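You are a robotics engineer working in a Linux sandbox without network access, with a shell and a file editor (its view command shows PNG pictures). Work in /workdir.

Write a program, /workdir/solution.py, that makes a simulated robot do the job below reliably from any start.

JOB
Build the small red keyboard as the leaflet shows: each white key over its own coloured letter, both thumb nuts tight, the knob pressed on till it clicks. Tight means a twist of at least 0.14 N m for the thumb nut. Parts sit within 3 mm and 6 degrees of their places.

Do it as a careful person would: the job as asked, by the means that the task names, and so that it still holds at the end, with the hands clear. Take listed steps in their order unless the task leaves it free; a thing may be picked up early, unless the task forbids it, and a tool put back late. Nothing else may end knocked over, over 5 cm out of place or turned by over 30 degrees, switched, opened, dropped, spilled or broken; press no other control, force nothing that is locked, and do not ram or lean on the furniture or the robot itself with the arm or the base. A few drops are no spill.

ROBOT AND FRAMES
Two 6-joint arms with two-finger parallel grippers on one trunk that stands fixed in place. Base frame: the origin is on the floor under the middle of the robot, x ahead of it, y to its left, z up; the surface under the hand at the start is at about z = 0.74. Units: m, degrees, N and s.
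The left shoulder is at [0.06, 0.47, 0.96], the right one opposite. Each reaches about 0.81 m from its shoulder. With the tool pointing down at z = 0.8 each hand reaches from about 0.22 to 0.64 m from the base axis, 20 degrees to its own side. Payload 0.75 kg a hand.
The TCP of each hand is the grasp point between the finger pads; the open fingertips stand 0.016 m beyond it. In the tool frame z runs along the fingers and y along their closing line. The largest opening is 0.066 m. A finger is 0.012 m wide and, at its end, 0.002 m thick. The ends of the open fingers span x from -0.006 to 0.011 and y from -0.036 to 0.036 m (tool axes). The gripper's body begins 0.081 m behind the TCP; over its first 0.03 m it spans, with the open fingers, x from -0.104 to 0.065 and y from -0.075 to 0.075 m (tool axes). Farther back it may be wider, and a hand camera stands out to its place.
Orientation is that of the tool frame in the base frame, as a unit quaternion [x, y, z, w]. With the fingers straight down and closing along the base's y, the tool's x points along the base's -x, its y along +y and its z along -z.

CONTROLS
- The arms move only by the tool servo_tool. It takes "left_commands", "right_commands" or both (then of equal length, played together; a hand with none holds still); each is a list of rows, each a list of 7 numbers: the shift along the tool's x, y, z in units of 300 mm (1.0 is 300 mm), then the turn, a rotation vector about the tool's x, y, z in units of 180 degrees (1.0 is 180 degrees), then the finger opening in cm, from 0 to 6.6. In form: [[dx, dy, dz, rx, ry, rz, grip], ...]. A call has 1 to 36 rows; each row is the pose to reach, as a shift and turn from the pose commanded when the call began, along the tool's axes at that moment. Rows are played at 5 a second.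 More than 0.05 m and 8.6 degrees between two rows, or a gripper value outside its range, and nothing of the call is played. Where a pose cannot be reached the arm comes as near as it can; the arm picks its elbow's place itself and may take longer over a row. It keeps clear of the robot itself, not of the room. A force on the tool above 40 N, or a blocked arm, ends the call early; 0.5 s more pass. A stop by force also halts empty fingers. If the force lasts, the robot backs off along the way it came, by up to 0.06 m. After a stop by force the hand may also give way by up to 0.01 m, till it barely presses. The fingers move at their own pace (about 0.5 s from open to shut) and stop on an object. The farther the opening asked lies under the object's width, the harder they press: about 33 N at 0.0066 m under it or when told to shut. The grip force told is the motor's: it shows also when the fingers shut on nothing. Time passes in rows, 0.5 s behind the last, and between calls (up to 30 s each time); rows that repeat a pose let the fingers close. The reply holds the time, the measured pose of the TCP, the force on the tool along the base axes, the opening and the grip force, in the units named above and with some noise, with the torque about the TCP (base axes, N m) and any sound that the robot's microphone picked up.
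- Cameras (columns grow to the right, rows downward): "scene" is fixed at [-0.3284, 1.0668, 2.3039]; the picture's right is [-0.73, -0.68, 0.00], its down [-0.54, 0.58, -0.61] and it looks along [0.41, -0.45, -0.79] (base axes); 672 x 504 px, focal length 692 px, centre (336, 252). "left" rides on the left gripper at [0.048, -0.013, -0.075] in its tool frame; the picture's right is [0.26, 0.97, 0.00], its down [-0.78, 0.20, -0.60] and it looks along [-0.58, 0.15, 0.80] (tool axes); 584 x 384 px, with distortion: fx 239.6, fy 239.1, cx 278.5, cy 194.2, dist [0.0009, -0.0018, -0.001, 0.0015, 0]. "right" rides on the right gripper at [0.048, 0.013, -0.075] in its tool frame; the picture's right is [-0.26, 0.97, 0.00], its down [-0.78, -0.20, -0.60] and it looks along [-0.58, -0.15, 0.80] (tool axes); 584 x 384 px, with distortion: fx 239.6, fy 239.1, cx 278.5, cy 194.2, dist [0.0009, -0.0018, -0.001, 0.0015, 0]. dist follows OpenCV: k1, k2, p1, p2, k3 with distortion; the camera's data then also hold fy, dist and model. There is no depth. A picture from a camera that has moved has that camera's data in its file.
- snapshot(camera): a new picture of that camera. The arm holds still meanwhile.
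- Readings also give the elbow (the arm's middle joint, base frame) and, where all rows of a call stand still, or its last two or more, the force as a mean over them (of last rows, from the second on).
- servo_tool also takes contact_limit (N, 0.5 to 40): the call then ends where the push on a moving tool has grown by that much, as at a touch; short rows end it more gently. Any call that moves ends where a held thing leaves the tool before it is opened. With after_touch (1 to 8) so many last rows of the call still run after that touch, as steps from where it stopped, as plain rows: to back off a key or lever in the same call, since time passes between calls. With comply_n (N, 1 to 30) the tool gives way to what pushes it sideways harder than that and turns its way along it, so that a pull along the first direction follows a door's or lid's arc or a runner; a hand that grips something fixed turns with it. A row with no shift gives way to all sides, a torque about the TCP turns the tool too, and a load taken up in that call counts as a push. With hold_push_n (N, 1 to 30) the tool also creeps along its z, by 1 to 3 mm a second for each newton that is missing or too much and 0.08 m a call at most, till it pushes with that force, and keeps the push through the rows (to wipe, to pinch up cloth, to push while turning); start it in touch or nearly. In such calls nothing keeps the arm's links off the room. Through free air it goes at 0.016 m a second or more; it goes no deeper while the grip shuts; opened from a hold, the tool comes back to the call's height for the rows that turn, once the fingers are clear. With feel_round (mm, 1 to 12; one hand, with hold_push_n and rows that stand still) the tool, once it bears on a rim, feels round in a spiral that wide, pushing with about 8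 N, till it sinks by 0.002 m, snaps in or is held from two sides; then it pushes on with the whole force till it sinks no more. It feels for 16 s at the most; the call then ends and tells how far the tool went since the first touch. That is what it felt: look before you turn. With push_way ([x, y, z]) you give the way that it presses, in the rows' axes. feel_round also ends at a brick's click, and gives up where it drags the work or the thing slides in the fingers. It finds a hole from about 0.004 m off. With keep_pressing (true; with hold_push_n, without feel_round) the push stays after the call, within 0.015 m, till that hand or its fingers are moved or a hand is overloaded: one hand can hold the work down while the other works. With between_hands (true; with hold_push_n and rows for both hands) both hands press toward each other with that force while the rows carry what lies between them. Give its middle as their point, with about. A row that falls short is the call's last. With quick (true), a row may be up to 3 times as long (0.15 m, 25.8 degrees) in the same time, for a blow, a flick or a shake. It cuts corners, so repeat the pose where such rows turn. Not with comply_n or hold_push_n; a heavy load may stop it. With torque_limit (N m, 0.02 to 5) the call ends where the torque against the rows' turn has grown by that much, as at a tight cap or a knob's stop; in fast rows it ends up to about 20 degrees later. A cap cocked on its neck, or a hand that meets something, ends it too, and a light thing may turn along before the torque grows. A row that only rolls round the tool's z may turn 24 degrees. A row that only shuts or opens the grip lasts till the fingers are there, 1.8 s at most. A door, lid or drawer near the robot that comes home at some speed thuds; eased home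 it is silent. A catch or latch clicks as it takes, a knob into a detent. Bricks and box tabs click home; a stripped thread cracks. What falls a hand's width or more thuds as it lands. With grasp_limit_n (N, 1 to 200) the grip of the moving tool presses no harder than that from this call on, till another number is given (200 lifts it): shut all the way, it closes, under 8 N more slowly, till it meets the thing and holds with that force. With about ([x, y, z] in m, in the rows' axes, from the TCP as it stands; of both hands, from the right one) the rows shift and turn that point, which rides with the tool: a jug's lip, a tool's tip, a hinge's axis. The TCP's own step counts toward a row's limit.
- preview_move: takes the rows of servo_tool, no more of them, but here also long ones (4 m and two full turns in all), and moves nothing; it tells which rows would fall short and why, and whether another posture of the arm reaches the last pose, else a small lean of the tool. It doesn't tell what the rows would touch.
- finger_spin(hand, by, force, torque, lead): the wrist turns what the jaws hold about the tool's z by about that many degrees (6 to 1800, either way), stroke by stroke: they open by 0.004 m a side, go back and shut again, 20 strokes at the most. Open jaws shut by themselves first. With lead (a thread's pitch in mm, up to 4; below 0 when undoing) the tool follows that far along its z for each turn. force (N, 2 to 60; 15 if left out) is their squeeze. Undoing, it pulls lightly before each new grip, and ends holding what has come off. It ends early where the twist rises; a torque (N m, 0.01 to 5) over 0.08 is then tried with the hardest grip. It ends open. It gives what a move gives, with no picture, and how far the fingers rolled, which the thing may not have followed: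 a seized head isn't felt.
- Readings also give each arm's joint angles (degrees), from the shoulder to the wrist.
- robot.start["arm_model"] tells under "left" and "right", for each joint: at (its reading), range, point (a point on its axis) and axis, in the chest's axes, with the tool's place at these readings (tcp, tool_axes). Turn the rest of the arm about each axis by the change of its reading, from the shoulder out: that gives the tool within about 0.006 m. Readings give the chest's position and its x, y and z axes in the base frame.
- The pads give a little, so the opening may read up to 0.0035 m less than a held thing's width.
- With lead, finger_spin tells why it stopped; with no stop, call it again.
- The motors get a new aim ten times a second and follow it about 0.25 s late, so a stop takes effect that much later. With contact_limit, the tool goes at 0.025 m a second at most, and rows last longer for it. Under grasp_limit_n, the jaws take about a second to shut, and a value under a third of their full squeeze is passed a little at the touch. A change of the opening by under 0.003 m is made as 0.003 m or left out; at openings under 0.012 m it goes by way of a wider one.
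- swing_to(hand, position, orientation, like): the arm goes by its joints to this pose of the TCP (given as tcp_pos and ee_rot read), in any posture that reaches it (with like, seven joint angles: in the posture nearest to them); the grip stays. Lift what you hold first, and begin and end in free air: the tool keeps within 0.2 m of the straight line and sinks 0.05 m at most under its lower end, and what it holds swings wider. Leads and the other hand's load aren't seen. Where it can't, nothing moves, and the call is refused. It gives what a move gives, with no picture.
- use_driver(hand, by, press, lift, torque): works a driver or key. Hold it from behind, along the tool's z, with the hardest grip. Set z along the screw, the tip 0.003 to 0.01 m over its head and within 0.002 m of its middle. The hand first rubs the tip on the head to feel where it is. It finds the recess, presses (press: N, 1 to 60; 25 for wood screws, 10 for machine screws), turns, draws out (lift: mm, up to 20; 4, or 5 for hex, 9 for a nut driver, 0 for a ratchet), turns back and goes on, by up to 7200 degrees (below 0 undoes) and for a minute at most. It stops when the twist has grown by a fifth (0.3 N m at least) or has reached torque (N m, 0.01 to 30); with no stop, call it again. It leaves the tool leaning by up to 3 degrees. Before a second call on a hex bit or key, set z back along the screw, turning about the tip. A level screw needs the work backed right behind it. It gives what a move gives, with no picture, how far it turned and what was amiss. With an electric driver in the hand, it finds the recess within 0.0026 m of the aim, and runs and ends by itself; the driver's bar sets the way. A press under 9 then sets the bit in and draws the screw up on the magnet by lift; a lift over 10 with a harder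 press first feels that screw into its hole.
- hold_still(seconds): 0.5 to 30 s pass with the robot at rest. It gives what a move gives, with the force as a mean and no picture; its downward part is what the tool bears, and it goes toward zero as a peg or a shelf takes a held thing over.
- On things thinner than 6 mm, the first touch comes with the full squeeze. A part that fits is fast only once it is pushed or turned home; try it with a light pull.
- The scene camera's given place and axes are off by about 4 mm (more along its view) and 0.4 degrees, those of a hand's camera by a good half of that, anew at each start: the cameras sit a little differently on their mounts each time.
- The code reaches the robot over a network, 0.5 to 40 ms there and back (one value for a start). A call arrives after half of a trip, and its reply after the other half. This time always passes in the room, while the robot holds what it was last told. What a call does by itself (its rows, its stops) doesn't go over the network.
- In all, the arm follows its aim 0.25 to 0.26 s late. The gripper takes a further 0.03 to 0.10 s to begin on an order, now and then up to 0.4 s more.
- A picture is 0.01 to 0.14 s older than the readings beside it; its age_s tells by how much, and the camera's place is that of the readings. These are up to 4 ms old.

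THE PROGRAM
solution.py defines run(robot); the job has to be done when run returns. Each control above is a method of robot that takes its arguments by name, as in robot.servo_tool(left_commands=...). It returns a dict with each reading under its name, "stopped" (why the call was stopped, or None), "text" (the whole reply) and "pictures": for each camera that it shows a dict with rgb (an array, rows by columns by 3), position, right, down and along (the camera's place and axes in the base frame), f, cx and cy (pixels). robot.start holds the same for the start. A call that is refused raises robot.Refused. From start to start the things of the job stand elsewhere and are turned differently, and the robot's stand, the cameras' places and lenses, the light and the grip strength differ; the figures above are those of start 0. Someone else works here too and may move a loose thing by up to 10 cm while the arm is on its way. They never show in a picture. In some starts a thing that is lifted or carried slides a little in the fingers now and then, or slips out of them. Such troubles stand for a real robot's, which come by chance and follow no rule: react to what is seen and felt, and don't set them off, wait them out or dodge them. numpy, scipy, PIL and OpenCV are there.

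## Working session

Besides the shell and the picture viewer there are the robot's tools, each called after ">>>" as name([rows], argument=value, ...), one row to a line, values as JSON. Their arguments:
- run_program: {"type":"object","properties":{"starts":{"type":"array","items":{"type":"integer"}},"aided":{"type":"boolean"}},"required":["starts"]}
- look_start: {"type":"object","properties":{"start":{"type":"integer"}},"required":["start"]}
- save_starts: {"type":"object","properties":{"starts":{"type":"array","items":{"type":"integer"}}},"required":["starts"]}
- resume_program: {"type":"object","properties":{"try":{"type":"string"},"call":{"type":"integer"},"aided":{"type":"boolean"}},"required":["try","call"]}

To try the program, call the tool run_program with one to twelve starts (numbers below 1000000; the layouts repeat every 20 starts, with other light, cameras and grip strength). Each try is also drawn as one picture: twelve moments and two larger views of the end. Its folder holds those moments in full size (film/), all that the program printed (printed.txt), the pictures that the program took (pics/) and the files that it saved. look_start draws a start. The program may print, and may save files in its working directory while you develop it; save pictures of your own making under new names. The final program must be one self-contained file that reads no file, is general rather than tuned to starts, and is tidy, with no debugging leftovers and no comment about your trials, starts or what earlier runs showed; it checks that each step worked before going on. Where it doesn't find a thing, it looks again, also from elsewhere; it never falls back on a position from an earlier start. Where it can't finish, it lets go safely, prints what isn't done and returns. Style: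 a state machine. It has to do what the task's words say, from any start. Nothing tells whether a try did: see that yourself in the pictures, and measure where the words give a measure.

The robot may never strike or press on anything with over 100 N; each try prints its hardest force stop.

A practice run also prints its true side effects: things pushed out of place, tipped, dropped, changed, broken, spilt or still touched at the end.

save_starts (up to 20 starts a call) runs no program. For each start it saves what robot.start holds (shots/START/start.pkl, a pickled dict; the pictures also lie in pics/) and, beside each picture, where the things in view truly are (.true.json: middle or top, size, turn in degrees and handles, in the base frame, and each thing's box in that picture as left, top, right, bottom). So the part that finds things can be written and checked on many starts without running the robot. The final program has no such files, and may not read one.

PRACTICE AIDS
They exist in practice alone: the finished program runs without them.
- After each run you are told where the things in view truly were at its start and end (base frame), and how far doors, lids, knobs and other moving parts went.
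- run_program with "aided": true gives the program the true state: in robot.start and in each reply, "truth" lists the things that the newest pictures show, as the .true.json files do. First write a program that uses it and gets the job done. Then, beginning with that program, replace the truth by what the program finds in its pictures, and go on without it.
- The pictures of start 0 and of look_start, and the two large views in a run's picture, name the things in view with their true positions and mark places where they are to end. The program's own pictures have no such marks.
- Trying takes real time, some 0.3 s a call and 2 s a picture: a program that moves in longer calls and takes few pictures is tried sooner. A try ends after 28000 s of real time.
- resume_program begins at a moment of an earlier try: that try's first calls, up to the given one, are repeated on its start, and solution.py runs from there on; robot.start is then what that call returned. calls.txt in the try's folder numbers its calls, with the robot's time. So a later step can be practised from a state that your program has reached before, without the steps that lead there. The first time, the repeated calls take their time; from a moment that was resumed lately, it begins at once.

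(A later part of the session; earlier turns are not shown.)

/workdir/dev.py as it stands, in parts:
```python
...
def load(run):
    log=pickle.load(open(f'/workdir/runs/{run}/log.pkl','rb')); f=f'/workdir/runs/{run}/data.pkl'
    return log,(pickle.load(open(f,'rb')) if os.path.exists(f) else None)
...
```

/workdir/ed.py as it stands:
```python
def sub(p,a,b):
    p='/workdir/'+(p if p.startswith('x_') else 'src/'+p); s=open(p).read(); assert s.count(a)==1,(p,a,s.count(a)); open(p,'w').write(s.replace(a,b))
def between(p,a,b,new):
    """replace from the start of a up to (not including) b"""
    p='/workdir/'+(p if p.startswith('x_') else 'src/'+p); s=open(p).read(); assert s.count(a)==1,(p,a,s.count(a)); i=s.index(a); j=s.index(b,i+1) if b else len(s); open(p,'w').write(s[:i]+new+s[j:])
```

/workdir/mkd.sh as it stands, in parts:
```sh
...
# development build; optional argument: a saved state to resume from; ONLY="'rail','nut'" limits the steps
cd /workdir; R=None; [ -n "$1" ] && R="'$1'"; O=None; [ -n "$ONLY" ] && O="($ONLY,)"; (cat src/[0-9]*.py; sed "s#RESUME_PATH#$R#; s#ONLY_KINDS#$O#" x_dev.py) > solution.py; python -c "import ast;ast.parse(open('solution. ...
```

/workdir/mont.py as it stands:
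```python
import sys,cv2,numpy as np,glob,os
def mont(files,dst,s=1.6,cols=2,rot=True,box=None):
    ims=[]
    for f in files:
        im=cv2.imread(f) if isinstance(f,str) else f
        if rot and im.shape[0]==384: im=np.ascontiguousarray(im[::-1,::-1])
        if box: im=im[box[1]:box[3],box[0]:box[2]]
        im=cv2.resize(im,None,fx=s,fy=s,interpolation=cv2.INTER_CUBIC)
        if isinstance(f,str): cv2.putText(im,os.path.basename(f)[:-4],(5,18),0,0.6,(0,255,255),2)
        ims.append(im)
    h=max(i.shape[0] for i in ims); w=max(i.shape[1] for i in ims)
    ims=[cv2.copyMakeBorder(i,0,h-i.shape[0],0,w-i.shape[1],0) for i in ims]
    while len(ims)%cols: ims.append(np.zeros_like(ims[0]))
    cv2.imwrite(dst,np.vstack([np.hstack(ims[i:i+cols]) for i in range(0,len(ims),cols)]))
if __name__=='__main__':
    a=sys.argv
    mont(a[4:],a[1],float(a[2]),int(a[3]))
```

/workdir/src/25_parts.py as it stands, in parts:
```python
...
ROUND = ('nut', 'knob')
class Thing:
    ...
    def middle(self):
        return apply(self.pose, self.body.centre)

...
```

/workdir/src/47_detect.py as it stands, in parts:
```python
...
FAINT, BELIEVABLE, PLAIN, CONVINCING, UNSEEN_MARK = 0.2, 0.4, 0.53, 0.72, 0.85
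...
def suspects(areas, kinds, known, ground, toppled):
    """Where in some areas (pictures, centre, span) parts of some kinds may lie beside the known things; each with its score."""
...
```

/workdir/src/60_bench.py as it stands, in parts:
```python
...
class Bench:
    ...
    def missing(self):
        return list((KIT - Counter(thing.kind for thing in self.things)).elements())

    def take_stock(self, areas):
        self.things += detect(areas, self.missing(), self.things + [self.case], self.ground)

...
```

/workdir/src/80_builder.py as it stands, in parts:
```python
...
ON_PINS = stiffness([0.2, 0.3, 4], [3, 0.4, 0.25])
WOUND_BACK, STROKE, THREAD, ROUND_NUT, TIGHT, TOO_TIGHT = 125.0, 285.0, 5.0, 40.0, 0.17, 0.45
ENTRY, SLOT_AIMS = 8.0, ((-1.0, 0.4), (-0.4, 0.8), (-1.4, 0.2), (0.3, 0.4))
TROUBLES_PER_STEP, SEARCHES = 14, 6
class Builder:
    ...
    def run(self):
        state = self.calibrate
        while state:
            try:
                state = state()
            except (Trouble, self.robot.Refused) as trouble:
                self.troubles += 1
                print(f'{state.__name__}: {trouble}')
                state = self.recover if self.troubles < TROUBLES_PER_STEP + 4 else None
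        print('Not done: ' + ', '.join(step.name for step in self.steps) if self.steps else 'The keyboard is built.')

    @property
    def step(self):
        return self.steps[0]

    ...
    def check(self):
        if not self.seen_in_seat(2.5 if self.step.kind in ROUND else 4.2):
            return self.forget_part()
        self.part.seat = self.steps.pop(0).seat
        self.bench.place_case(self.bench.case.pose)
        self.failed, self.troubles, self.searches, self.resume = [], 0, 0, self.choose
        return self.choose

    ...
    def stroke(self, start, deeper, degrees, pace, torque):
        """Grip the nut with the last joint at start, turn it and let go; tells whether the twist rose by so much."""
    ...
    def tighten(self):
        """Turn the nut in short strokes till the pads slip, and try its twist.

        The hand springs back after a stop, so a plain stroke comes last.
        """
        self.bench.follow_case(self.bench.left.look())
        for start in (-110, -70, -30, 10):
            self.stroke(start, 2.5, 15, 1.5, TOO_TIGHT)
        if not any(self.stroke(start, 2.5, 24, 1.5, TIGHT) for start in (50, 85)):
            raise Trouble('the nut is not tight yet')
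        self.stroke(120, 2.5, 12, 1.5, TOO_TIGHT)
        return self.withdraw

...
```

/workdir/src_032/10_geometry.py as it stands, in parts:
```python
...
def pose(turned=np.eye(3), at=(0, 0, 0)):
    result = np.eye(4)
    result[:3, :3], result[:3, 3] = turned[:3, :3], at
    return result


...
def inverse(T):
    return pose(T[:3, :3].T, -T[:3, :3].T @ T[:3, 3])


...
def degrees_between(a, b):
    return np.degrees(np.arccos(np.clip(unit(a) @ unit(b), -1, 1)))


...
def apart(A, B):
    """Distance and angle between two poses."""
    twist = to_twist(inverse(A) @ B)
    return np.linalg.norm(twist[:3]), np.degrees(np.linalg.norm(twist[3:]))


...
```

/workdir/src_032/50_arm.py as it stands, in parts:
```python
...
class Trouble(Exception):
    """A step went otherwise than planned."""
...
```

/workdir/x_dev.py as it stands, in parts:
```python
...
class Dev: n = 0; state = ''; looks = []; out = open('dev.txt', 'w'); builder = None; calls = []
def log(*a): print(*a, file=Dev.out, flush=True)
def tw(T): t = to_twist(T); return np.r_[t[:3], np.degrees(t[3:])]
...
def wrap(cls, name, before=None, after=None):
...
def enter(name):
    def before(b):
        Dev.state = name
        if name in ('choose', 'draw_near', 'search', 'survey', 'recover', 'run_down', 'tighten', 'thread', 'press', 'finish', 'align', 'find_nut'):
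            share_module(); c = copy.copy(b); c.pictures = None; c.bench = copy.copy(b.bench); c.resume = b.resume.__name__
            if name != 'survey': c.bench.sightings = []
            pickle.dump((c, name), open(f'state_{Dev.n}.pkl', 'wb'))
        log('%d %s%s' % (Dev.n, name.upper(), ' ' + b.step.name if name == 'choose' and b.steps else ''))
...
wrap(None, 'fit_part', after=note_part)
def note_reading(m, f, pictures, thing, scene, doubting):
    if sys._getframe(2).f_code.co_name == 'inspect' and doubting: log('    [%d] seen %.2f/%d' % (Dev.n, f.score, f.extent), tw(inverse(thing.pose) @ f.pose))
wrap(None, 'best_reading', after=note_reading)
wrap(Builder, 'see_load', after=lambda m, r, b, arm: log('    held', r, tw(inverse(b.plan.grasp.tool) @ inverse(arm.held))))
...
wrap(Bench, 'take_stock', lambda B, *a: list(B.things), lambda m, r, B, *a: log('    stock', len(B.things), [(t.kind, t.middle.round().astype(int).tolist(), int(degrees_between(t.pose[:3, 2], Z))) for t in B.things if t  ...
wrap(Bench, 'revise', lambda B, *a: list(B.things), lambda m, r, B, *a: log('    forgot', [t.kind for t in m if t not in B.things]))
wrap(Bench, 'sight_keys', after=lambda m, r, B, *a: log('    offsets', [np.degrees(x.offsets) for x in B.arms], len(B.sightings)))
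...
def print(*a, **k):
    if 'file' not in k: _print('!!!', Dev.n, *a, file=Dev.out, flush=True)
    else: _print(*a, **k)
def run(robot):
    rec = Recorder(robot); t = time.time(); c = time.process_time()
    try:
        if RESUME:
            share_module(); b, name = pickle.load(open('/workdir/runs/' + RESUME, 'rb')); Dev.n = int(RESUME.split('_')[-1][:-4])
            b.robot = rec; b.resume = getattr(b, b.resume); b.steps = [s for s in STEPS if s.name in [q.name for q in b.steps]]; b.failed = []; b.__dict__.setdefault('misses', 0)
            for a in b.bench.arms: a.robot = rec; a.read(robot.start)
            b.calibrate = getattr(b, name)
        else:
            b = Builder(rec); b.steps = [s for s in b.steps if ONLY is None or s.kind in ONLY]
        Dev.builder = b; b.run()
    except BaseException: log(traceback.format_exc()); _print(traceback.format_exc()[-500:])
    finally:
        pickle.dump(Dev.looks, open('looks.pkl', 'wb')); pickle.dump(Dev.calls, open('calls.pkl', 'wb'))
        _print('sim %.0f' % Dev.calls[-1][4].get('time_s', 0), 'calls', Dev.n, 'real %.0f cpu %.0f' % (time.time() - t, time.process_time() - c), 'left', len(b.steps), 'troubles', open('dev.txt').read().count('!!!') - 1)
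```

```bash
cd /workdir && cat src/70_planner.py; cat dev.py; cat t_cache.py; ls cache | tr '\n' ' '
```

```text
# ---------------------------------------------------------------------------
# Planning: how to grip a part, and where to set it down to grip it anew.
# ---------------------------------------------------------------------------

def hand_points(opening):
    """Points on the fingers and the palm in the tool's frame, and the room that each needs round it."""
    fingers = [(x, side * (opening / 2 + y), 16 - 74 * share)
               for share in (0, 0.07, 0.15, 0.25, 0.4, 0.6, 1) for side in (1, -1)
               for x in np.linspace(-6 - 25 * share, 11 + 13 * share, 4) for y in (0, 2 + 31 * share)]
    return np.vstack([fingers, PALM]), np.r_[np.zeros(len(fingers)), np.full(len(PALM), 7.0)]


class Grasp:
    """The tool's pose in a part's frame. With a fitting grasp the part can go to its seat."""

    def __init__(self, tips, width, slack, cost, fitting):
        self.tool, self.width, self.opening = tips @ DOWN @ shift(*-TIP), width, width + 2 * slack
        self.cost, self.fitting = cost + (7 - slack) / 6, fitting

    def clear_of(self, other):
        """Whether two hands can have these grasps at the same time."""
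        hands = [apply(grasp.tool, hand_points(opening)[0]) for grasp, opening in ((self, self.width), (other, other.opening))]
        return cdist(*hands).min() > 15


def long_grasps(kind, depth, balance, sections):
    """Grasps across sections (y, left, right, height) of a part with its weight at y = balance.

    The rail's place in the fingers can be told only with the camera over one of its holes.
    """
    for section, side, pitch, flip, slack in product(sections, range(0, 360, 90), range(-30, 31, 15), (90, -90), (7, 4)):
        y, left, right, height = section
        fitting = side == pitch == 0 and height > BODIES[kind].high[2] - 1 and (kind != 'rail' or y * np.sign(flip) < -60)
        width, thickness = (height, right - left) if side % 180 else (right - left, height)
        tips_height = max(thickness - depth, 3.5) + abs(pitch) / 10
        tips = (shift((left + right) / 2, y, height / 2) @ turn(Y, side) @ shift(z=tips_height - thickness / 2)
                @ turn(X, pitch) @ turn(Z, flip))
        grasp = Grasp(tips, width, slack, abs(y - balance) / 50 + abs(pitch) / 40, fitting)
        if apply(inverse(grasp.tool), BODIES[kind].corners)[:, 2].min() > -55:
            yield grasp


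def round_grasps(middle, width):
    for pitch, slack in product(range(-165, 181, 15), (7, 4)):
        tips = shift(z=middle) @ turn(X, pitch) @ shift(z=-4 if abs(pitch) < 130 else 0) @ turn(Z, 90)
        yield Grasp(tips, width, slack, abs(pitch) / 90, pitch == 0)


GRASPS = {
    'black': list(long_grasps('black', 14.5, -8, [(y, -5.7, 5.7, 31) for y in (-24, -8, 6)] + [(30, -5.7, 5.7, 20)])),
    'rail': list(long_grasps('rail', 10, 0, [(y, -10.8, 10.8, 14) for y in (-65, -20, 20, 65)])),
    'nut': list(round_grasps(8, 22.5)), 'knob': list(round_grasps(11, 20)),
    **{note: list(long_grasps(note, 7, -20, [(y, -HEAD, HEAD, 20) for y in (-52, -30)]
                              + [(y, *TAILS[note], 20) for y in (3, 25, 48)])) for note in NOTES}}


def symmetries(kind):
    return np.array([turn(Z, yaw) for yaw in range(0, 360, 15 if kind in ROUND else 180 if kind == 'rail' else 360)])


class Relief:
    """How much level room there is beside some things, at any height."""

    SIZE = np.array([700, 1500])

    def __init__(self, centre, scene):
        self.origin = centre[:2] - self.SIZE / 2
        self.heights = np.full(self.SIZE, TABLE, np.float32)
        solids = [apply(T, piece.corners) for body, T in scene for piece in body.pieces if piece.edges != 'top']
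        for corners in sorted(solids, key=lambda corners: corners[:, 2].max()):
            outline = cv2.convexHull(np.int32((corners[:, :2] - self.origin).round())[:, ::-1].copy())
            cv2.fillConvexPoly(self.heights, outline, 2.0 * round(corners[:, 2].max() / 2))
        self.levels = np.unique(self.heights)
        self.maps = np.array([np.clip(self.distance(self.heights < level) - self.distance(self.heights >= level), -60, 60)
                              for level in np.r_[self.levels, np.inf]], np.float16)

    @staticmethod
    def distance(mask):
        return cv2.distanceTransform(np.uint8(mask), cv2.DIST_L2, 5)

    def cells(self, points):
        return tuple(np.moveaxis(np.clip((points[..., :2] - self.origin).round(), 0, self.SIZE - 1).astype(int), -1, 0))

    def room(self, points, under):
        """From each point to the nearest thing that comes up to so far under it; negative inside."""
        return self.maps[(np.searchsorted(self.levels, points[..., 2] - under), *self.cells(points))].astype(float)

    def highest(self, point, radius):
        return self.heights[self.cells(level_grid(point, radius, 1))].max()


class Plan:
    """Which arm grips a part how, and where it brings it: to its seat if rest is None.

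    At its rest the part is set down, or else taken over by the other hand with the onward plan.
    """

    def __init__(self, cost, arm, grasp, symmetry=np.eye(4), rest=None, onward=None):
        self.cost, self.arm, self.grasp, self.symmetry, self.rest, self.onward = cost, arm, grasp, symmetry, rest, onward


class Planner:
    REGRIP_COST, MEETING_POINT = 3.0, (350, 0, 930)

    def __init__(self, bench, thing, seat, failed):
        self.bench, self.thing, self.seat, self.failed = bench, thing, seat, failed
        self.grasps, self.turns = GRASPS[thing.kind], symmetries(thing.kind)
        self.relief = Relief(bench.case.middle, bench.scene(thing) + scene_of(bench.boards))
        self.pose = shift(z=max(0.0, sunk(thing, bench.ground) - 1)) @ thing.pose
        self.toppled = thing.pose[2, 2] < 0.7

    def strain(self, arm, tools):
        """The cost of some poses for an arm: near its full stretch, near the leaflet, or with the wrist wound up."""
        spare = arm.chain.spare_reach(shift(z=HOVER) @ tools)
        wound = 1 - (tools[:, :2, 0] * unit(arm.chain.shoulder[:2] - tools[:, :2, 3])).sum(1)
        cost = 2 * (1 - spare / 40).clip(0) ** 2 + 0.25 * wound ** 2 + self.bench.overreach(tools) / 8
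        return np.where(spare > 7, cost, np.inf)

    def costs(self, arm, grasp, poses, least_room):
        """The cost of having the hand at a grasp, for each of some poses of the part."""
        tools = poses @ grasp.tool
        costs = np.where((tools[:, 2, 2] < -0.45) & (np.abs(tools[:, 2, 1]) < 0.6), 4 * np.abs(tools[:, 2, 1]), np.inf)
        chosen = np.isfinite(costs) & (arm.chain.spare_reach(tools) > 7)
        points, needs = hand_points(grasp.opening) if chosen.any() else (np.zeros((1, 3)), 0)
        room = (self.relief.room(apply_each(tools[chosen], points), 1.5 + needs) - 1.5 * needs).min(1)
        crowding = np.where(room > least_room, 2 * (1 - room / 6).clip(0) ** 2, np.inf)
        costs[chosen] += grasp.cost + 1.5 * self.failed.count(grasp) + crowding + self.strain(arm, tools[chosen])
        return np.where(chosen, costs, np.inf)

    def picks(self, arms, grasps):
        """The ways to pick the part up, the cheapest first."""
        poses = self.pose @ self.turns
        plans = [Plan(cost, arm, grasp, symmetry) for arm, grasp in product(arms, grasps)
                 for cost, symmetry in zip(self.costs(arm, grasp, poses, -3), self.turns) if np.isfinite(cost)]
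        return (plan for plan in sorted(plans, key=lambda plan: plan.cost)
                if plan.arm.reaches(self.pose @ plan.symmetry @ plan.grasp.tool))

    def fitting(self):
        """The grasps with which the left arm can bring the part to its seat, and what that costs."""
        left, grasps = self.bench.left, [grasp for grasp in self.grasps if grasp.fitting]
        if self.thing.kind in ROUND:
            return dict.fromkeys(grasps, 0.0)
        tools = {grasp: self.bench.case.pose @ shift(z=10) @ self.seat @ grasp.tool for grasp in grasps}
        return {grasp: self.strain(left, T[None])[0] for grasp, T in tools.items() if left.reaches(T)}

    def free_poses(self, attitude):
        """The poses, so turned, in which the part has level and known ground under it and room round it."""
        bench, body, kind = self.bench, self.thing.body, self.thing.kind
        centre = np.r_[bench.case.middle[0] - 40, 0 if self.toppled and kind not in ROUND else 0.5 * self.thing.middle[1].clip(0), TABLE]
        spots = level_grid(centre, 240, 10).reshape(-1, 3)
        known = np.vstack([apply(thing.pose, thing.body.corners) for thing in bench.boards + [bench.case]])
        bounds = ConvexHull(known[:, :2]).equations
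        spots = spots[((spots[:, :2] @ bounds[:, :2].T + bounds[:, 2]).max(1) < -15) & (spots[:, 0] < bench.case.middle[0] + 70)]
        spots[:, 2] += BOARD * bench.on_boards(spots)
        spots = spots[self.relief.room(spots, -2) > 12]
        poses = []
        for yaw in range(0, 360, 15):
            T = resting(kind, (0, 0), 0, turn(Z, yaw) @ attitude)
            outline = apply(T, body.points[::3]) * (1, 1, 0)
            foot = spots[:, None] + 0.7 * outline[::3]
            level = (bench.on_boards(foot) == (spots[:, 2:] > TABLE)).all(1)
            room = self.relief.room(spots[:, None] + outline, -2).min(1)
            poses += [(shift(*spot) @ T, (1 - gap / 16).clip(0) ** 2) for spot, gap in zip(spots[level], room[level]) if gap > 4]
        return np.array([T for T, _ in poses]).reshape(-1, 4, 4), np.array([cost for _, cost in poses])

    @cached_property
    def rests(self):
        """For each attitude to set the part down in: the poses, and what it costs to go on from there.

        A round part rights itself from a lean, and is turned over by way of lying on its side.
        """
        kind, (poses, costs) = self.thing.kind, self.free_poses(np.eye(4))
        onward = [cost + self.costs(self.bench.left, grasp, poses, 1) for grasp, cost in self.fitting().items()]
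        costs = costs + np.min(onward + [np.full(len(poses), np.inf)], axis=0)
        best = np.argsort(costs)[:min(1200, np.isfinite(costs).sum())]
        rests = [(poses[best], costs[best])]
        if kind in ROUND:
            rests += [(poses[best] @ resting(kind, (0, 0), 0, turn(X, lean)), costs[best] + abs(lean) / 12)
                      for lean in (20, -20, 40, -40)]
        if kind in ROUND and self.pose[2, 2] < -0.3:
            poses, costs = self.free_poses(turn(X, 90))
            onward = [self.costs(arm, grasp, poses, 4) for arm, grasp in product(self.bench.arms, self.grasps)
                      if -0.8 < grasp.tool[2, 2] < -0.4 and grasp.tool[1, 2] < 0 and grasp.opening > grasp.width + 10]
            costs = costs + np.min(onward, axis=0) + 2 * self.REGRIP_COST
            rests += [(poses @ turned_about(self.thing.body.centre, turn(X, lean) @ turn(Z, yaw)), costs + lean / 12)
                      for lean, yaw in product((0, 15), (0, 180))]
        return rests

    def with_rest(self, plan):
        """A pick, with the best place to set the part down from it; or None."""
        options = []
        for poses, onward in self.rests:
            way = np.linalg.norm(poses[:, :3, 3] - self.thing.middle, axis=1)
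            costs = onward + self.costs(plan.arm, plan.grasp, poses, 1) + way / 400
            options += [(costs[i], poses[i]) for i in np.argsort(costs)[:6] if np.isfinite(costs[i])]
        for cost, rest in sorted(options, key=lambda option: option[0]):
            if plan.arm.reaches(rest @ plan.grasp.tool):
                return Plan(plan.cost + cost + self.REGRIP_COST, plan.arm, plan.grasp, plan.symmetry, rest)
        return None

    def meeting(self, giving, taking):
        """A cost, and the pose in the air at which a part is most easily passed from one hand to the other."""
        across = giving.grasp.tool[:3, 2] - taking.grasp.tool[:3, 2]
        facing, options = turned_onto(across, np.sign(taking.arm.chain.shoulder[1]) * Y), [(np.inf, None)]
        for roll in range(0, 360, 20):
            T = shift(*self.MEETING_POINT) @ turn(Y, roll) @ facing @ shift(*-self.thing.body.centre)
            tools = [(plan.arm, T @ plan.grasp.tool @ shift(z=-back)) for plan in (giving, taking) for back in (0, BACK_OFF)]
            postures = [arm.posture(tool, 20) if tool[2, 2] < 0.1 else None for arm, tool in tools]
            if all(joints is not None for joints in postures):
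                options.append((sum(0.1 * joints[3] ** 2 + 0.05 * joints[5] ** 2 + 0.2 / joints[4] for joints in postures), T))
        return min(options, key=lambda option: option[0])

    def hand_overs(self, picks):
        """Plans in which the other hand takes a toppled part by its top and sets it down upright."""
        from_top = [grasp for grasp in self.grasps if grasp.tool[2, 2] < -0.99 and grasp.opening > grasp.width + 10]
        takings = list(filter(None, (self.with_rest(Plan(0, arm, grasp)) for arm, grasp in product(self.bench.arms, from_top))))
        pairs = [(giving, taking) for giving, taking in product(picks, takings)
                 if giving.arm is not taking.arm and giving.grasp.clear_of(taking.grasp)]
        for giving, taking in sorted(pairs, key=lambda pair: pair[0].cost + pair[1].cost)[:16]:
            cost, meeting = self.meeting(giving, taking)
            if meeting is not None:
                yield Plan(giving.cost + taking.cost + cost, giving.arm, giving.grasp, giving.symmetry, meeting, taking)

    def best(self):
        """The cheapest plan, or None."""
        fitting, plans = self.fitting(), []
        for plan in self.picks([self.bench.left], fitting):
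            plans.append(Plan(plan.cost + fitting[plan.grasp], plan.arm, plan.grasp, plan.symmetry))
        if min([plan.cost for plan in plans], default=np.inf) > self.REGRIP_COST + 1:
            cheapest = {}
            for plan in self.picks(self.bench.arms, self.grasps):
                cheapest.setdefault((plan.arm, plan.grasp), plan)
            picks = list(cheapest.values())[:50]
            plans += filter(None, map(self.with_rest, picks))
            if not plans and self.thing.kind not in ROUND:
                plans += self.hand_overs(picks)
        return min(plans, key=lambda plan: plan.cost, default=None)


import glob,pickle,sys,time,json
_src=''.join(open(f).read() for f in sorted(glob.glob('/workdir/src/[0-9]*.py')))
open('/workdir/lib.py','w').write(_src)
from lib import *
np.set_printoptions(precision=2, suppress=True, linewidth=170)
from mont import mont
def read_camera(p): return pose(Rotation.from_matrix(np.array([p['right'],p['down'],p['along']]).T).as_matrix(),np.array(p['position'])*1000)
def read_tool(r,side): return pose(Rotation.from_quat(r[side+'_ee_rot']).as_matrix(),np.array(r[side+'_tcp_pos'])*1000)
def mm(T): T=T.copy(); T[:3,3]*=1000; return T
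def tw(T): t=to_twist(T); return np.r_[t[:3],np.degrees(t[3:])]
def draw(pic,things,others=(),s=2,gamma=0.75,box=None,label=None):
    im=cv2.resize(((np.clip(pic.rgb[...,::-1],0,255)/255)**gamma*255).astype('u1'),None,fx=s,fy=s,interpolation=cv2.INTER_CUBIC)
    for i,(b,T) in enumerate(things):
        e=Edges(pic,b,T,list(things[:i])+list(things[i+1:])+list(others),3)
        if not len(e.points): continue
        m,sure=attraction(e.places,e.strengths,0.8)
        for p,su in zip(e.pixels,sure):
            cv2.circle(im,tuple(int(round(x*16)) for x in (p+.5)*s-.5),int(8*s**.5),(0,255,0) if su>0.5 else (0,0,255),-1,cv2.LINE_AA,4)
    if pic.size[1]==384: im=np.ascontiguousarray(im[::-1,::-1])
    if box: im=np.ascontiguousarray(im[int(box[1]*s):int(box[3]*s),int(box[0]*s):int(box[2]*s)])
    if label is not None: cv2.putText(im,str(label),(5,20),0,0.6,(0,255,255),2)
    return im
def sheet(ims,name='v/a.png',cols=2): mont(ims,'/workdir/'+name,1,cols,rot=False)
def param_fit(make,par,items,iters=8,sig=2.0,verbose=True):
    """items: dicts with pics, T, prior, others, key. make(par,key)->Body. Joint fit of par and poses."""
    par=dict(par); names=list(par); p0=np.array([par[n] for n in names]); keys={it['key'] for it in items}
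    for k in range(iters):
        B={key:make(par,key) for key in keys}; dB={}
        for key in keys:
            d=[]
            for n in names:
                b=make({**par,n:par[n]+1e-4},key)
                d.append((b.points-B[key].points)/1e-4 if b.points.shape==B[key].points.shape else 0*B[key].points)
            dB[key]=np.array(d)
        H=np.eye(len(names))/sig**2; g=-(np.array([par[n] for n in names])-p0)/sig**2; sp=max(0.8,2.0*0.7**k); back=[]; sc=[]
        for it in items:
            it.setdefault('anchor',it['T']); A=np.zeros((6+len(names),)*2); b=np.zeros(6+len(names)); fo=ex=1e-9
            for pic in it['pics']:
                e=Edges(pic,B[it['key']],it['T'],it.get('others',()),np.ceil(2*sp+1))
                if not len(e.points): continue
                m,su=attraction(e.places,e.strengths,sp); J=e.jacobian(it['T']); J=np.c_[J,np.einsum('nj,pnj->np',J[:,:3],dB[it['key']][:,e.index])]
                w=e.weight*su/0.7**2; A+=J.T@(J*w[:,None]); b+=J.T@(w*m); fo+=e.weight@su; ex+=e.weight.sum()
            A[:6,:6]+=it['prior']; b[:6]-=it['prior']@to_twist(inverse(it['anchor'])@it['T']); Ai=np.linalg.inv(A[:6,:6])
            H+=A[6:,6:]-A[6:,:6]@Ai@A[:6,6:]; g+=b[6:]-A[6:,:6]@Ai@b[:6]; back.append((Ai,A[:6,6:],b[:6])); it['score']=fo/ex
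        d=np.linalg.solve(H,g)*1.3
        for n,x in zip(names,d): par[n]+=x
        for it,(Ai,A,b) in zip(items,back): it['T']=it['T']@from_twist(Ai@(b-A@d))
    sd=np.sqrt(np.diag(np.linalg.inv(H)))
    if verbose: print(' '.join('%s=%.2f(%.2f)'%(n,par[n],s) for n,s in zip(names,sd))); print('scores',np.array([it['score'] for it in items]))
    return par
def finger_blocks(gap,m=2.5):
    out=[]
    for sg in (1,-1):
        y=lambda a,b:sorted((sg*(gap/2+a),sg*(gap/2+b)))
        out.append(Piece(rectangle(-17-m,25+m,*y(2,27+m),-58),rectangle(3-m,12+m,*y(-m,2+m),16+m),'finger',edges=None))
        out.append(Piece(rectangle(-17-m,34,*y(3.5,27+m),-58),rectangle(0,31,*y(1.5,27+m),-38),'finger',edges=None))
        out.append(Piece(rectangle(-20,25,*y(4,27+m),-90),rectangle(-17-m,25,*y(4,27+m),-58),'finger',edges=None))
    return Body(out)
import os
class Rb: pass
def load(run):
    log=pickle.load(open(f'/workdir/runs/{run}/log.pkl','rb')); f=f'/workdir/runs/{run}/data.pkl'
    return log,(pickle.load(open(f,'rb')) if os.path.exists(f) else None)
def picture_of(log,d):
    data=list(log[d['i']][2]['pictures'].values())[0]
    p=Picture(data,d['camera'],[(finger_body(d['gap']),d['tool'])]); p.tool=d['tool']; return p
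sys.modules['<run_path>']=sys.modules['lib']
def survey(run):
    log,D=load(run); B=pickle.load(open(glob.glob(f'/workdir/runs/{run}/state_*.pkl')[0],'rb'))['B']
    P=[picture_of(log,d) for d in D if d['tag']=='survey']
    for p,d in zip(P,D): p.side=d['side']
    return log,B,P
def bgr(c,gamma=.75): return ((np.clip(c[...,::-1],0,255)/255)**gamma*255).astype('u1')
def _set(s, d): s.__dict__.update(d); s.rgb = d['rgb'].astype('f4')
Picture.__setstate__=_set
def state(run,k=-1): return pickle.load(open(sorted(glob.glob(f'/workdir/runs/{run}/state_*.pkl'),key=lambda f:int(f.split('_')[-1][:-4]))[k],'rb'))
def looks(run): return {d['n']:d for d in pickle.load(open(f'/workdir/runs/{run}/looks.pkl','rb'))}
def calls(run): return {c[0]:c for c in pickle.load(open(f'/workdir/runs/{run}/calls.pkl','rb'))}
def pic(run,n,L=None):
    L=L or looks(run); d=L[n]; fs=sorted(glob.glob(f'/workdir/runs/{run}/pics/*.png'),key=lambda f:int(os.path.basename(f).split('_')[0])); f=fs[list(L).index(n)-len(L)][:-4]; j=json.load(open(f+'.json')); j['rgb']=cv2.imread(f+'.png')[...,::-1]
    p=Picture(j,d['camera'],[(finger_body(d['gap']),d['tool'])]); p.tool=d['tool']; p.d=d; p.case=Thing('case',d['case']); p.things=[Thing(k,T) for k,T,s in d['things']]
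    for t,(k,T,s) in zip(p.things,d['things']): t.seat=inverse(d['case'])@T if s else None
    p.part=d['part'] and min([t for t in p.things if t.kind==d['part'][0]] or [Thing(*d['part'])],key=lambda t:np.linalg.norm(t.pose-d['part'][1])); return p
def raw_pic(run,n,L):
    fs=sorted(glob.glob(f'/workdir/runs/{run}/pics/*.png'),key=lambda f:int(os.path.basename(f).split('_')[0])); f=fs[list(L).index(n)-len(L)][:-4]; j=json.load(open(f+'.json')); j['rgb']=cv2.imread(f+'.png')[...,::-1]; return j
def fake_bench(start):
    r=Rb(); r.start=pickle.load(open(f'/workdir/shots/{start}/start.pkl','rb')); return Bench(r),r
def survey_of(run):
    """bench after the survey, its areas, and the true parts"""
    L=looks(run); C=calls(run); b,_=state(run,1); B=b.bench; areas=[]
    for arm,side in zip(B.arms,(-1,1)):
        ns=[n for n in L if L[n]['state']=='survey' and L[n]['side']==arm.side]; P=[pic(run,n,L) for n in ns]
        for p,n in zip(P,ns):
            arm.read(C[n-1][4]); p.joints=arm.joints; p.fingers=finger_body(arm.gap); p.n=n; arm.placed(p)
        areas.append((P,apply(B.case.pose,(320*side,0,BOARD)),220))
    true={}
    for n in L:
        if L[n]['state']=='survey':
            for t in C[n][4].get('truth',[]): true[tuple(np.round(np.array(t['centre'])*100))]=t
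    return B,areas,list(true.values())
from dev import *
os.makedirs('cache',exist_ok=True)
for run in sys.argv[1:]:
    try: B,areas,true=survey_of(run)
    except Exception as e: print(run,repr(e)); continue
    for P,_,_ in areas:
        for p in P: p.clear(); p.rgb=p.rgb.astype('u1'); p.things=p.part=p.d=p.case=None
    B.sightings=[]
    pickle.dump((B,areas,true),open(f'cache/{run}.pkl','wb')); print(run,len(true),end='; ')
029_start100.pkl 029_start101.pkl 029_start105.pkl 029_start106.pkl 029_start108.pkl 029_start109.pkl 029_start112.pkl 029_start113.pkl 029_start115.pkl 029_start116.pkl 029_start117.pkl 029_start119.pkl 030_start120.pkl 030_start122.pkl 030_start123.pkl 030_start124.pkl 030_start127.pkl 030_start128.pkl 030_start131.pkl 030_start134.pkl 031_start140.pkl 031_start142.pkl 031_start143.pkl 031_start144.pkl 031_start147.pkl 031_start152.pkl 031_start154.pkl 031_start158.pkl 032_start163.pkl 032_start165.pkl 032_start166.pkl 032_start168.pkl 032_start169.pkl 032_start171.pkl 032_start172.pkl 032_start174.pkl 032_start175.pkl 032_start176.pkl 032_start178.pkl 032_start179.pkl 
```

```bash
cd /workdir && diff src_032/47_detect.py src/47_detect.py; diff src_032/60_bench.py src/60_bench.py; diff src_032/80_builder.py src/80_builder.py; cat t_det.py; cat t_dd2.py
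```

```text
7c7
< BELIEVABLE, CONVINCING, UNSEEN_MARK = 0.4, 0.72, 0.85
---
> FAINT, BELIEVABLE, PLAIN, CONVINCING, UNSEEN_MARK = 0.2, 0.4, 0.53, 0.72, 0.85
126,127c126,132
< def laid_flat(thing):
<     """A part's pose, turned flat onto a face if it is nearly so."""
---
> def sunk(thing, ground):
>     """How far a part seems to be under the table, or under the board that it lies flat on."""
>     return (ground(thing.middle) if np.abs(thing.pose[2, :3]).max() > 0.993 else TABLE) - thing.bottom
> 
> 
> def laid_flat(thing, ground):
>     """A part's pose, turned flat onto a face if it is nearly so, and not under the ground."""
130c135,136
<     return turned_about(thing.middle, turned_onto(up, Z)) @ thing.pose if up[2] > 0.98 else thing.pose
---
>     T = turned_about(thing.middle, turned_onto(up, Z)) @ thing.pose if up[2] > 0.98 else thing.pose
>     return shift(z=max(0.0, sunk(Thing(thing.kind, T), ground) - 2)) @ T
133c139
< def best_reading(pictures, thing, scene, doubting):
---
> def best_reading(pictures, thing, scene, ground, doubting):
139,141c145,150
<         first = fit_part(pictures, thing.kind, T, scene, prior)
<         leaning = fit_part(pictures, thing.kind, first.pose, scene, LEANING) if prior is LYING and first.score > 0.2 else first
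<         return leaning if worth(leaning) > worth(first) + 0.04 else first
---
>         found = fit_part(pictures, thing.kind, T, scene, prior)
>         found.score *= np.clip(1.5 - sunk(Thing(thing.kind, found.pose), ground) / 12, 0, 1)
>         if prior is LYING and found.score > 0.2:
>             leaning = fitted(found.pose, LEANING)
>             return leaning if worth(leaning) > worth(found) + 0.04 else found
>         return found
143c152
<     best = fitted(laid_flat(thing), LYING)
---
>     best = fitted(laid_flat(thing, ground), LYING)
147,148c156,185
< def detect(areas, wanted, known, ground, doubted, toppled):
<     """Search areas (pictures, centre, span) for some kinds of parts beside the known things."""
---
> def wider_reading(pictures, thing, scene, ground):
>     """A part's best fit up to a centimetre or two from its pose."""
>     starts = [Thing(thing.kind, shift(x, y) @ thing.pose) for x, y in product((-10, 0, 10), repeat=2)]
>     return max((best_reading(pictures, start, scene, ground, thing.kind == 'black') for start in starts),
>                key=lambda found: found.score)
> 
> 
> def suspects(areas, kinds, known, ground, toppled):
>     """Where in some areas (pictures, centre, span) parts of some kinds may lie beside the known things; each with its score."""
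>     scene, options = scene_of(known), []
>     rear = next(thing for thing in known if thing.kind == 'case').middle[0] + 165
>     for kind, (pictures, centre, span) in product(dict.fromkeys(kinds), areas):
>         for attitude in ATTITUDES if toppled and kind not in ROUND else ATTITUDES[:1]:
>             for rough in outlines(pictures, kind, attitude, centre, span, known, 6 + 2 * kinds.count(kind)):
>                 under = plan_view(apply(rough.pose, rough.body.core)[None], scene)[1]
>                 height = max(ground(rough.middle), np.sort(under[0])[int(0.7 * under.size)])
>                 rough.pose = resting(kind, rough.middle[:2], height, pose(rough.pose))
>                 if (abs(height - centre[2]) < 19 and rough.middle[0] < rear
>                         and mark_agreement(pictures, kind, rough.pose, scene) > 0.4):
>                     options.append((best_reading(pictures, rough, scene, ground, toppled or kind == 'black'), kind, pictures))
>     scored = []
>     for rank, (found, kind, pictures) in enumerate(sorted(options, key=lambda option: -option[0].score)):
>         if rank < len(kinds) + 6 and 0.1 < found.score < 0.55:
>             found = max(found, wider_reading(pictures, Thing(kind, found.pose), scene, ground), key=lambda one: one.score)
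>         scored.append((found.score, Thing(kind, found.pose)))
>     return sorted(scored, key=lambda option: -option[0])
> 
> 
> def detect(areas, wanted, known, ground):
>     """The parts, of some kinds, that plainly lie upright in some areas."""
151,163c188,190
<         kinds, options = [kind for kind in wanted if BODIES[kind].paint == paint], []
<         scene = scene_of(known + found)
<         for kind, (pictures, centre, span) in product(dict.fromkeys(kinds), areas):
<             for attitude in ATTITUDES if toppled and kind not in ROUND else ATTITUDES[:1]:
<                 for rough in outlines(pictures, kind, attitude, centre, span, known + found, 4 + 2 * kinds.count(kind)):
<                     under = plan_view(apply(rough.pose, rough.body.core)[None], scene)[1]
<                     height = max(ground(rough.middle), np.sort(under[0])[int(0.7 * under.size)])
<                     rough.pose = resting(kind, rough.middle[:2], height, pose(rough.pose))
<                     if abs(height - centre[2]) < 19 and mark_agreement(pictures, kind, rough.pose, scene) > 0.4:
<                         reading = best_reading(pictures, rough, scene, toppled or kind == 'black')
<                         options.append((reading.score, Thing(kind, reading.pose)))
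<         for score, thing in sorted(options, key=lambda option: 0.1 * sum(map(option[1].overlaps, doubted)) - option[0]):
<             if score > BELIEVABLE and thing.kind in kinds and not any(map(thing.overlaps, known + found)):
---
>         kinds = [kind for kind in wanted if BODIES[kind].paint == paint]
>         for score, thing in suspects(areas, kinds, known + found, ground, False):
>             if score > PLAIN and thing.kind in kinds and not any(map(thing.overlaps, known + found)):
140c140
<         keys, sightings = detect(areas, NOTES, [self.case], self.ground, [], False), []
---
>         keys, sightings = detect(areas, NOTES, [self.case], self.ground), []
174,177c174,204
<     def take_stock(self, areas, toppled):
<         """Add the parts that the areas show to those that are known."""
<         missing = list((KIT - Counter(thing.kind for thing in self.things)).elements())
<         self.things += detect(areas, missing, self.things + [self.case], self.ground, self.doubted, toppled)
---
>     def missing(self):
>         return list((KIT - Counter(thing.kind for thing in self.things)).elements())
> 
>     def take_stock(self, areas):
>         self.things += detect(areas, self.missing(), self.things + [self.case], self.ground)
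> 
>     def examine(self, arm, part, distance):
>         """Pictures of a part from near by, and what they make of it."""
>         arm.opening, pictures = FULLY_OPEN, []
>         for yaw, tilt in ((0, 5), (70, 15)):
>             pictures.append(self.look_at(arm, part.middle, yaw, tilt, distance))
>             found = best_reading(pictures, part, self.scene(part), self.ground, True)
>             if found.score > (CONVINCING if part.kind in ROUND else 0.55) and upright(found.pose):
>                 break
>         return pictures, found
> 
>     def look_closer(self, areas):
>         """Examine what may be the missing parts, however they lie, and take the most convincing for each."""
>         for kind in self.missing():
>             known, examined = self.things + [self.case], []
>             options = suspects(areas, [kind], known, self.ground, True)
>             for score, suspect in sorted(options, key=lambda option: 0.1 * sum(map(option[1].overlaps, self.doubted)) - option[0]):
>                 if score < FAINT or any(map(suspect.overlaps, known + [thing for _, thing in examined])):
>                     continue
>                 found = self.examine(self.nearest_arm(suspect.middle), suspect, 200)[1]
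>                 self.doubted += [suspect] * int(found.score < PLAIN)
>                 examined.append((found.score, Thing(kind, found.pose)))
>                 if found.score > PLAIN or len(examined) == 4:
>                     break
>             score, best = max(examined, key=lambda option: option[0], default=(0, None))
>             self.things += [best] * int(score > BELIEVABLE)
182c209
<             found = best_reading(pictures, thing, self.scene(thing), False)
---
>             found = best_reading(pictures, thing, self.scene(thing), self.ground, False)
25c25
< PADS, IN_HAND = shift(z=12), stiffness([3, 0.7, 3], [2, 4, 1.2])
---
> PADS = shift(z=12)
35,36c35,36
<         self.part = self.plan = self.origin = self.focus = self.yaw = None
<         self.pictures, self.failed, self.troubles, self.misses, self.searches = [], [], 0, 0, 0
---
>         self.part = self.plan = self.origin = self.focus = self.yaw = self.picture = None
>         self.failed, self.troubles, self.misses, self.searches = [], 0, 0, 0
72c72
<         bench.take_stock(areas, False)
---
>         bench.take_stock(areas)
74c74
<         bench.take_stock(areas, True)
---
>         bench.look_closer(areas)
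113c113
<         bench.take_stock([(pictures, centre + up * Z, span) for pictures, centre, span in areas for up in (0, 27, 42)], True)
---
>         bench.look_closer([(pictures, centre + up * Z, span) for pictures, centre, span in areas for up in (0, 27, 42)])
137,140c137,140
<         if parts:
<             self.focus = parts[0].middle
<             print(f'{self.step.name}: no way to grip it')
<         return self.search
---
>         if not parts:
>             return self.search
>         print(f'{self.step.name}: no way to grip it')
>         return self.forget_part()
149,156c149,150
<         bench, part, arm = self.bench, self.part, self.plan.arm
<         arm.opening = FULLY_OPEN
<         self.pictures = []
<         for yaw, tilt in ((0, 5), (70, 15)):
<             self.pictures.append(bench.look_at(arm, part.middle, yaw, tilt, 175))
<             found = best_reading(self.pictures, part, bench.scene(part), True)
<             if found.score > (CONVINCING if part.kind in ROUND else 0.55) and upright(found.pose):
<                 break
---
>         bench, part = self.bench, self.part
>         pictures, found = bench.examine(self.plan.arm, part, 175)
163c157
<                 found = best_reading(self.pictures, other, bench.scene(other), False)
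---
>                 found = best_reading(pictures, other, bench.scene(other), bench.ground, False)
191c185
<         self.origin, self.misses = part.pose, 0
---
>         self.origin, self.misses, self.searches = part.pose, 0, 0
208c202
<         self.pictures = [picture]
---
>         self.picture, leeway = picture, stiffness([3, 0.7, 3], [2, 1 if part.kind == 'knob' else 4, 1.2])
212c206
<             return fit([picture], part.body, picture.tool @ PADS @ in_pads, carried(IN_HAND, in_pads), self.bench.scene(part), 20)
---
>             return fit([picture], part.body, picture.tool @ PADS @ in_pads, carried(leeway, in_pads), self.bench.scene(part), 20)
284c278
<         if not bench.follow_case(self.pictures[0]):
---
>         if not bench.follow_case(self.picture):
from dev import *
import lib,lay
lib.log=lambda *a: print('    ',*a) if len(a[-1]) and a[-1][0]>.42 else None
KIT=list(NOTES)+['black']*5+['rail','nut','nut','knob']
def check(n,case,found,verbose=True):
    tr=lay.things(n%20); c=[t for t in tr if 'case' in t['name']][0]; G=shift(c['centre'][0]*1000,c['centre'][1]*1000,740)@turn(Z,c['yaw'])@inverse(case); out=[]
    for th in found:
        m=apply(G,th.middle); t=min(tr,key=lambda t:np.linalg.norm(np.array(t['centre'])*1000-m)); e=m-np.array(t['centre'])*1000
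        dy=wrapped(heading((G@th.pose)[:3,0])-t['yaw']) if th.kind not in('nut','knob','rail') else 0
        out.append('%s %.0f/%.0f'%(th.kind[:2],100*getattr(th,'score',0),100*getattr(th,'next',0))+(' E%.0f'%np.linalg.norm(e) if 4<np.linalg.norm(e)<20 else '')+(' YAW%.0f'%dy if abs(dy)>3 else '')+(' t%.0f'%degrees_between(th.pose[:3,2],Z) if th.pose[2,2]<.997 else ''))
    print(n,len(found),'|'.join(out))
def data(n):
    s=state(f'024_start{n}'); B=s['B']; A=s['P']+s['C'][9:]+s['E']
    for p in A+s['C']: p.arm.placed(p)
    return s,B,A
def refs(B,A):
    for arm,x in zip(B.arms,(-310,310)):
        c,s=flattened([p for p in A if p.arm is arm],level_grid(np.r_[apply(B.case.pose,(x,0,0))[:2],746],90,4)); t=tone(c[s]); arm.ref=np.median(t[t[:,2]>np.median(t[:,2])],0)
if __name__=='__main__':
  for n in map(int,sys.argv[1:]):
    B,A,_=pickle.load(open(f'/tmp/ref{n}.pkl','rb')); t=time.time(); refs(B,A); OPTIONS.clear()
    areas=[([p for p in A if p.arm is arm],apply(B.case.pose,(x,0,0)),220) for arm,x in zip(B.arms,(-320,320))]
    found=detect(areas,KIT,[B.case],lambda p:746,UPRIGHT); rest=list(KIT)
    for th in found: rest.remove(th.kind)
    found+=detect(areas,rest,[B.case]+found,lambda p:746,TOPPLED)
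    for th in found:
        option=[o for o,k in OPTIONS if o.pose is th.pose][0]; th.score=option.score
        th.next=max([o.score for o,k in OPTIONS if (k!=th.kind or k=='black' and apart(o.pose,th.pose)[1]>90) and np.linalg.norm(o.pose[:3,3]-th.pose[:3,3])<30],default=0)
    print('%.0fs'%(time.time()-t),end=' '); check(n,B.case.pose,found)
    pickle.dump([(t.kind,t.pose) for t in found],open(f'/tmp/found{n}.pkl','wb')); pickle.dump([(k,o.pose,o.score,o.parts) for o,k in OPTIONS],open(f'/tmp/opt{n}.pkl','wb'))
from dev import *
run=sys.argv[1]; L=looks(run); C=calls(run); b,_=state(run,2); arm=b.bench.left
print(C[list(L)[3]][4].keys())
fs=sorted(glob.glob(f'/workdir/runs/{run}/pics/*.json'),key=lambda f:int(os.path.basename(f).split('_')[0]))
print(open(fs[10]).read()[:600].replace('\n',' ').replace('  ',''))
for n,d in L.items():
    if d['side']!='left': continue
    r=C[n-1][4]; told=read_tool(r,'left'); j=json.load(open(fs[list(L).index(n)-len(L)])); cam=camera_of(j)
    print(n,d['state'][:5],'hd %4.0f'%heading(told[:3,0]),'cam in tool',(inverse(told)@cam)[:3,3],'world diff',cam[:3,3]-(told@arm.told_mount)[:3,3],'last move',1000*(np.array(r['left_tcp_pos'])-C[n-2][4].get('left_tcp_pos',r['left_tcp_pos'])))
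```

```bash
cd /workdir && export OMP_NUM_THREADS=1 OPENBLAS_NUM_THREADS=1 && cat > t_det2.py <<'EOF'
from dev import *
def names(t):
    n=t['name']
    return n
for f in sys.argv[1:]:
    B,areas,true=pickle.load(open(f,'rb')); old=list(B.things); boards=B.boards
    B.things=[]; B.boards=[]; B.doubted=[]; t=time.process_time()
    B.take_stock(areas); t1=time.process_time()-t; B.boards=boards
    case=[t for t in true if 'case' in t['name']]
    out=[]
    for th in B.things:
        o=min(old,key=lambda o:np.linalg.norm(o.middle-th.middle)+100*(o.kind!=th.kind)); d=np.linalg.norm(o.middle-th.middle)
        a=apart(o.pose,th.pose)[1] if th.kind not in ROUND+('rail',) else degrees_between(o.pose[:3,2],th.pose[:3,2])
        if d>3 or a>5 or o.kind!=th.kind: out.append('%s d%.0f a%.0f'%(th.kind,d,a))
    miss=B.missing(); s=''
    t=time.process_time()
    for kind in dict.fromkeys(miss):
        known=B.things+[B.case]; op=suspects(areas,[kind],known,B.ground,True); ex=[]
        for sc,su in op:
            if sc<FAINT or any(map(su.overlaps,known+[e for _,e in ex])): continue
            ex.append((sc,su))
        near=lambda su:min(np.linalg.norm(np.array(q['centre'])[:2]*1000-su.middle[:2]) for q in true)
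        s+='\n     %s x%d: '%(kind,miss.count(kind))+' '.join('%.2f(%.0f,t%.0f)'%(sc,near(su),degrees_between(su.pose[:3,2],Z)) for sc,su in ex[:6])
    print(os.path.basename(f)[:-4],'%.0fs %.0fs'%(t1,time.process_time()-t),len(B.things),'old',len(old),out,s,flush=True)
EOF
python -c "import dev" && (python t_det2.py $(ls cache/*.pkl | sed -n '1~2p') > /tmp/d1.txt 2>&1 &  python t_det2.py $(ls cache/*.pkl | sed -n '2~2p') > /tmp/d2.txt 2>&1 ; wait); cat /tmp/d1.txt /tmp/d2.txt
```

```text
Still running in the background as job /tmp/bash_jobs.1000/63320aa63e10 (pid 11584).
```

```bash
cd /workdir && cat > e1.py <<'EOF'
from ed import *
sub('80_builder.py',"WOUND_BACK, STROKE, THREAD, ROUND_NUT, TIGHT, TOO_TIGHT = 125.0, 285.0, 5.0, 40.0, 0.17, 0.45\n",
"WOUND_BACK, STROKE, THREAD, ROUND_NUT = 125.0, 285.0, 5.0, 40.0\nTIGHT, TIGHT_MARGIN, TOO_TIGHT, TIGHTENINGS = 0.14, 0.03, 0.45, 5\n")
sub('80_builder.py',"        self.failed, self.troubles, self.misses, self.searches = [], 0, 0, 0\n",
"        self.failed, self.unsure = [], []\n        self.troubles = self.misses = self.searches = self.rounds = 0\n")
sub('80_builder.py',"""        print('Not done: ' + ', '.join(step.name for step in self.steps) if self.steps else 'The keyboard is built.')
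""","""        undone = [f'{step.name} (on, but not found tight)' for step in self.unsure] + [step.name for step in self.steps]
        print('Not done: ' + ', '.join(undone) if undone else 'The keyboard is built.')
""")
sub('80_builder.py',"        self.failed, self.troubles, self.searches, self.resume = [], 0, 0, self.choose\n",
"        self.failed, self.resume = [], self.choose\n        self.troubles = self.searches = self.rounds = 0\n")
sub('80_builder.py',"""        if not any(self.stroke(start, 2.5, 24, 1.5, TIGHT) for start in (50, 85)):
            raise Trouble('the nut is not tight yet')
""","""        twist, self.rounds = TIGHT + TIGHT_MARGIN / 2 ** self.rounds, self.rounds + 1
        if not any(self.stroke(start, 2.5, 24, 1.5, twist) for start in (50, 85)):
            if self.rounds < TIGHTENINGS:
                raise Trouble('the nut is not tight yet')
            self.unsure += [self.step] * (self.step not in self.unsure)
""")
sub('x_dev.py',"c.pictures = None","c.picture = None")
between('x_dev.py',"def note_reading","wrap(None, 'best_reading'","""def note_reading(m, f, pictures, thing, scene, ground, doubting):
    if sys._getframe(2).f_code.co_name == 'examine': log('    [%d] seen %s %.2f/%d' % (Dev.n, thing.kind, f.score, f.extent), thing.middle, tw(inverse(thing.pose) @ f.pose))
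""")
sub('x_dev.py',"wrap(Bench, 'revise'","""wrap(Bench, 'look_closer', lambda B, *a: list(B.things), lambda m, r, B, *a: log('    closer', len(B.things), [(t.kind, t.middle.round().astype(int).tolist(), int(degrees_between(t.pose[:3, 2], Z))) for t in B.things if t not in m], 'missing', B.missing()))
wrap(Bench, 'revise'""")
sub('x_dev.py',"b.__dict__.setdefault('misses', 0)","b.__dict__.setdefault('rounds', 0); b.__dict__.setdefault('unsure', [])")
EOF
python e1.py; cat /tmp/d1.txt /tmp/d2.txt
```

```text
029_start100 112s 0s 17 old 17 ['black d7 a2'] 
029_start105 99s 0s 17 old 17 [] 
029_start108 103s 28s 16 old 17 [] 
     F x1: 0.68(3,t89) 0.60(269,t177) 0.20(190,t90)
029_start112 90s 0s 17 old 17 [] 
029_start115 90s 0s 17 old 17 [] 
029_start101 95s 0s 17 old 17 [] 
029_start106 109s 62s 16 old 17 [] 
     black x1: 0.52(2,t2) 0.32(21,t169) 0.29(71,t89) 0.22(104,t88) 0.20(43,t88)
029_start109 108s 19s 16 old 17 [] 
     nut x1: 0.47(78,t119) 0.35(153,t134) 0.29(120,t135) 0.21(105,t107) 0.21(127,t105) 0.20(96,t107)
029_start113 92s 25s 16 old 17 [] 
     C' x1: 0.69(7,t179)
```

```bash
cd /workdir && export OMP_NUM_THREADS=1 OPENBLAS_NUM_THREADS=1 && cat /tmp/d1.txt /tmp/d2.txt | tail -n 40; python - <<'EOF'
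from dev import *
for r in ('029_start109','029_start113'):
    B,areas,true=pickle.load(open(f'cache/{r}.pkl','rb'))
    print(r,[(t.kind,t.middle.round().tolist(),int(degrees_between(t.pose[:3,2],Z))) for t in B.things if t.kind in ('nut','knob',"C'")])
    print([(t['name'],np.round(np.array(t['centre'])*1000).tolist(),t.get('yaw'),t.get('tilt')) for t in true if 'nut' in t['name'] or 'knob' in t['name'] or 'white' in t['name']])
EOF
```

```text
029_start100 112s 0s 17 old 17 ['black d7 a2'] 
029_start105 99s 0s 17 old 17 [] 
029_start108 103s 28s 16 old 17 [] 
     F x1: 0.68(3,t89) 0.60(269,t177) 0.20(190,t90)
029_start112 90s 0s 17 old 17 [] 
029_start115 90s 0s 17 old 17 [] 
029_start117 93s 0s 17 old 17 [] 
030_start120 107s 0s 17 old 17 [] 
030_start123 102s 0s 17 old 17 ['black d197 a96'] 
030_start127 95s 0s 17 old 17 [] 
030_start131 93s 0s 17 old 17 [] 
031_start140 105s 0s 17 old 17 [] 
029_start101 95s 0s 17 old 17 [] 
029_start106 109s 62s 16 old 17 [] 
     black x1: 0.52(2,t2) 0.32(21,t169) 0.29(71,t89) 0.22(104,t88) 0.20(43,t88)
029_start109 108s 19s 16 old 17 [] 
     nut x1: 0.47(78,t119) 0.35(153,t134) 0.29(120,t135) 0.21(105,t107) 0.21(127,t105) 0.20(96,t107)
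029_start113 92s 25s 16 old 17 [] 
     C' x1: 0.69(7,t179)
029_start116 104s 0s 17 old 17 [] 
029_start119 100s 0s 17 old 17 [] 
030_start122 96s 0s 17 old 17 [] 
030_start124 97s 0s 17 old 17 [] 
030_start128 110s 31s 16 old 17 [] 
     F x1: 0.68(2,t89)
030_start134 101s 0s 17 old 17 [] 
029_start109 [("C'", [515.0, 11.0, 756.0], 0), ('knob', [537.0, -57.0, 755.0], 0), ('nut', [403.0, 117.0, 752.0], 0), ('nut', [373.0, 188.0, 750.0], 45)]
[('thumb nut', [401.0, 114.0, 752.0], -36.0, 0)]
029_start113 [("C'", [471.0, -88.0, 755.0], 1), ('knob', [480.0, 4.0, 755.0], 0), ('nut', [358.0, -25.0, 752.0], 0), ('nut', [377.0, 80.0, 752.0], 0)]
[('thumb nut', [352.0, -27.0, 752.0], 0.0, 0)]
```

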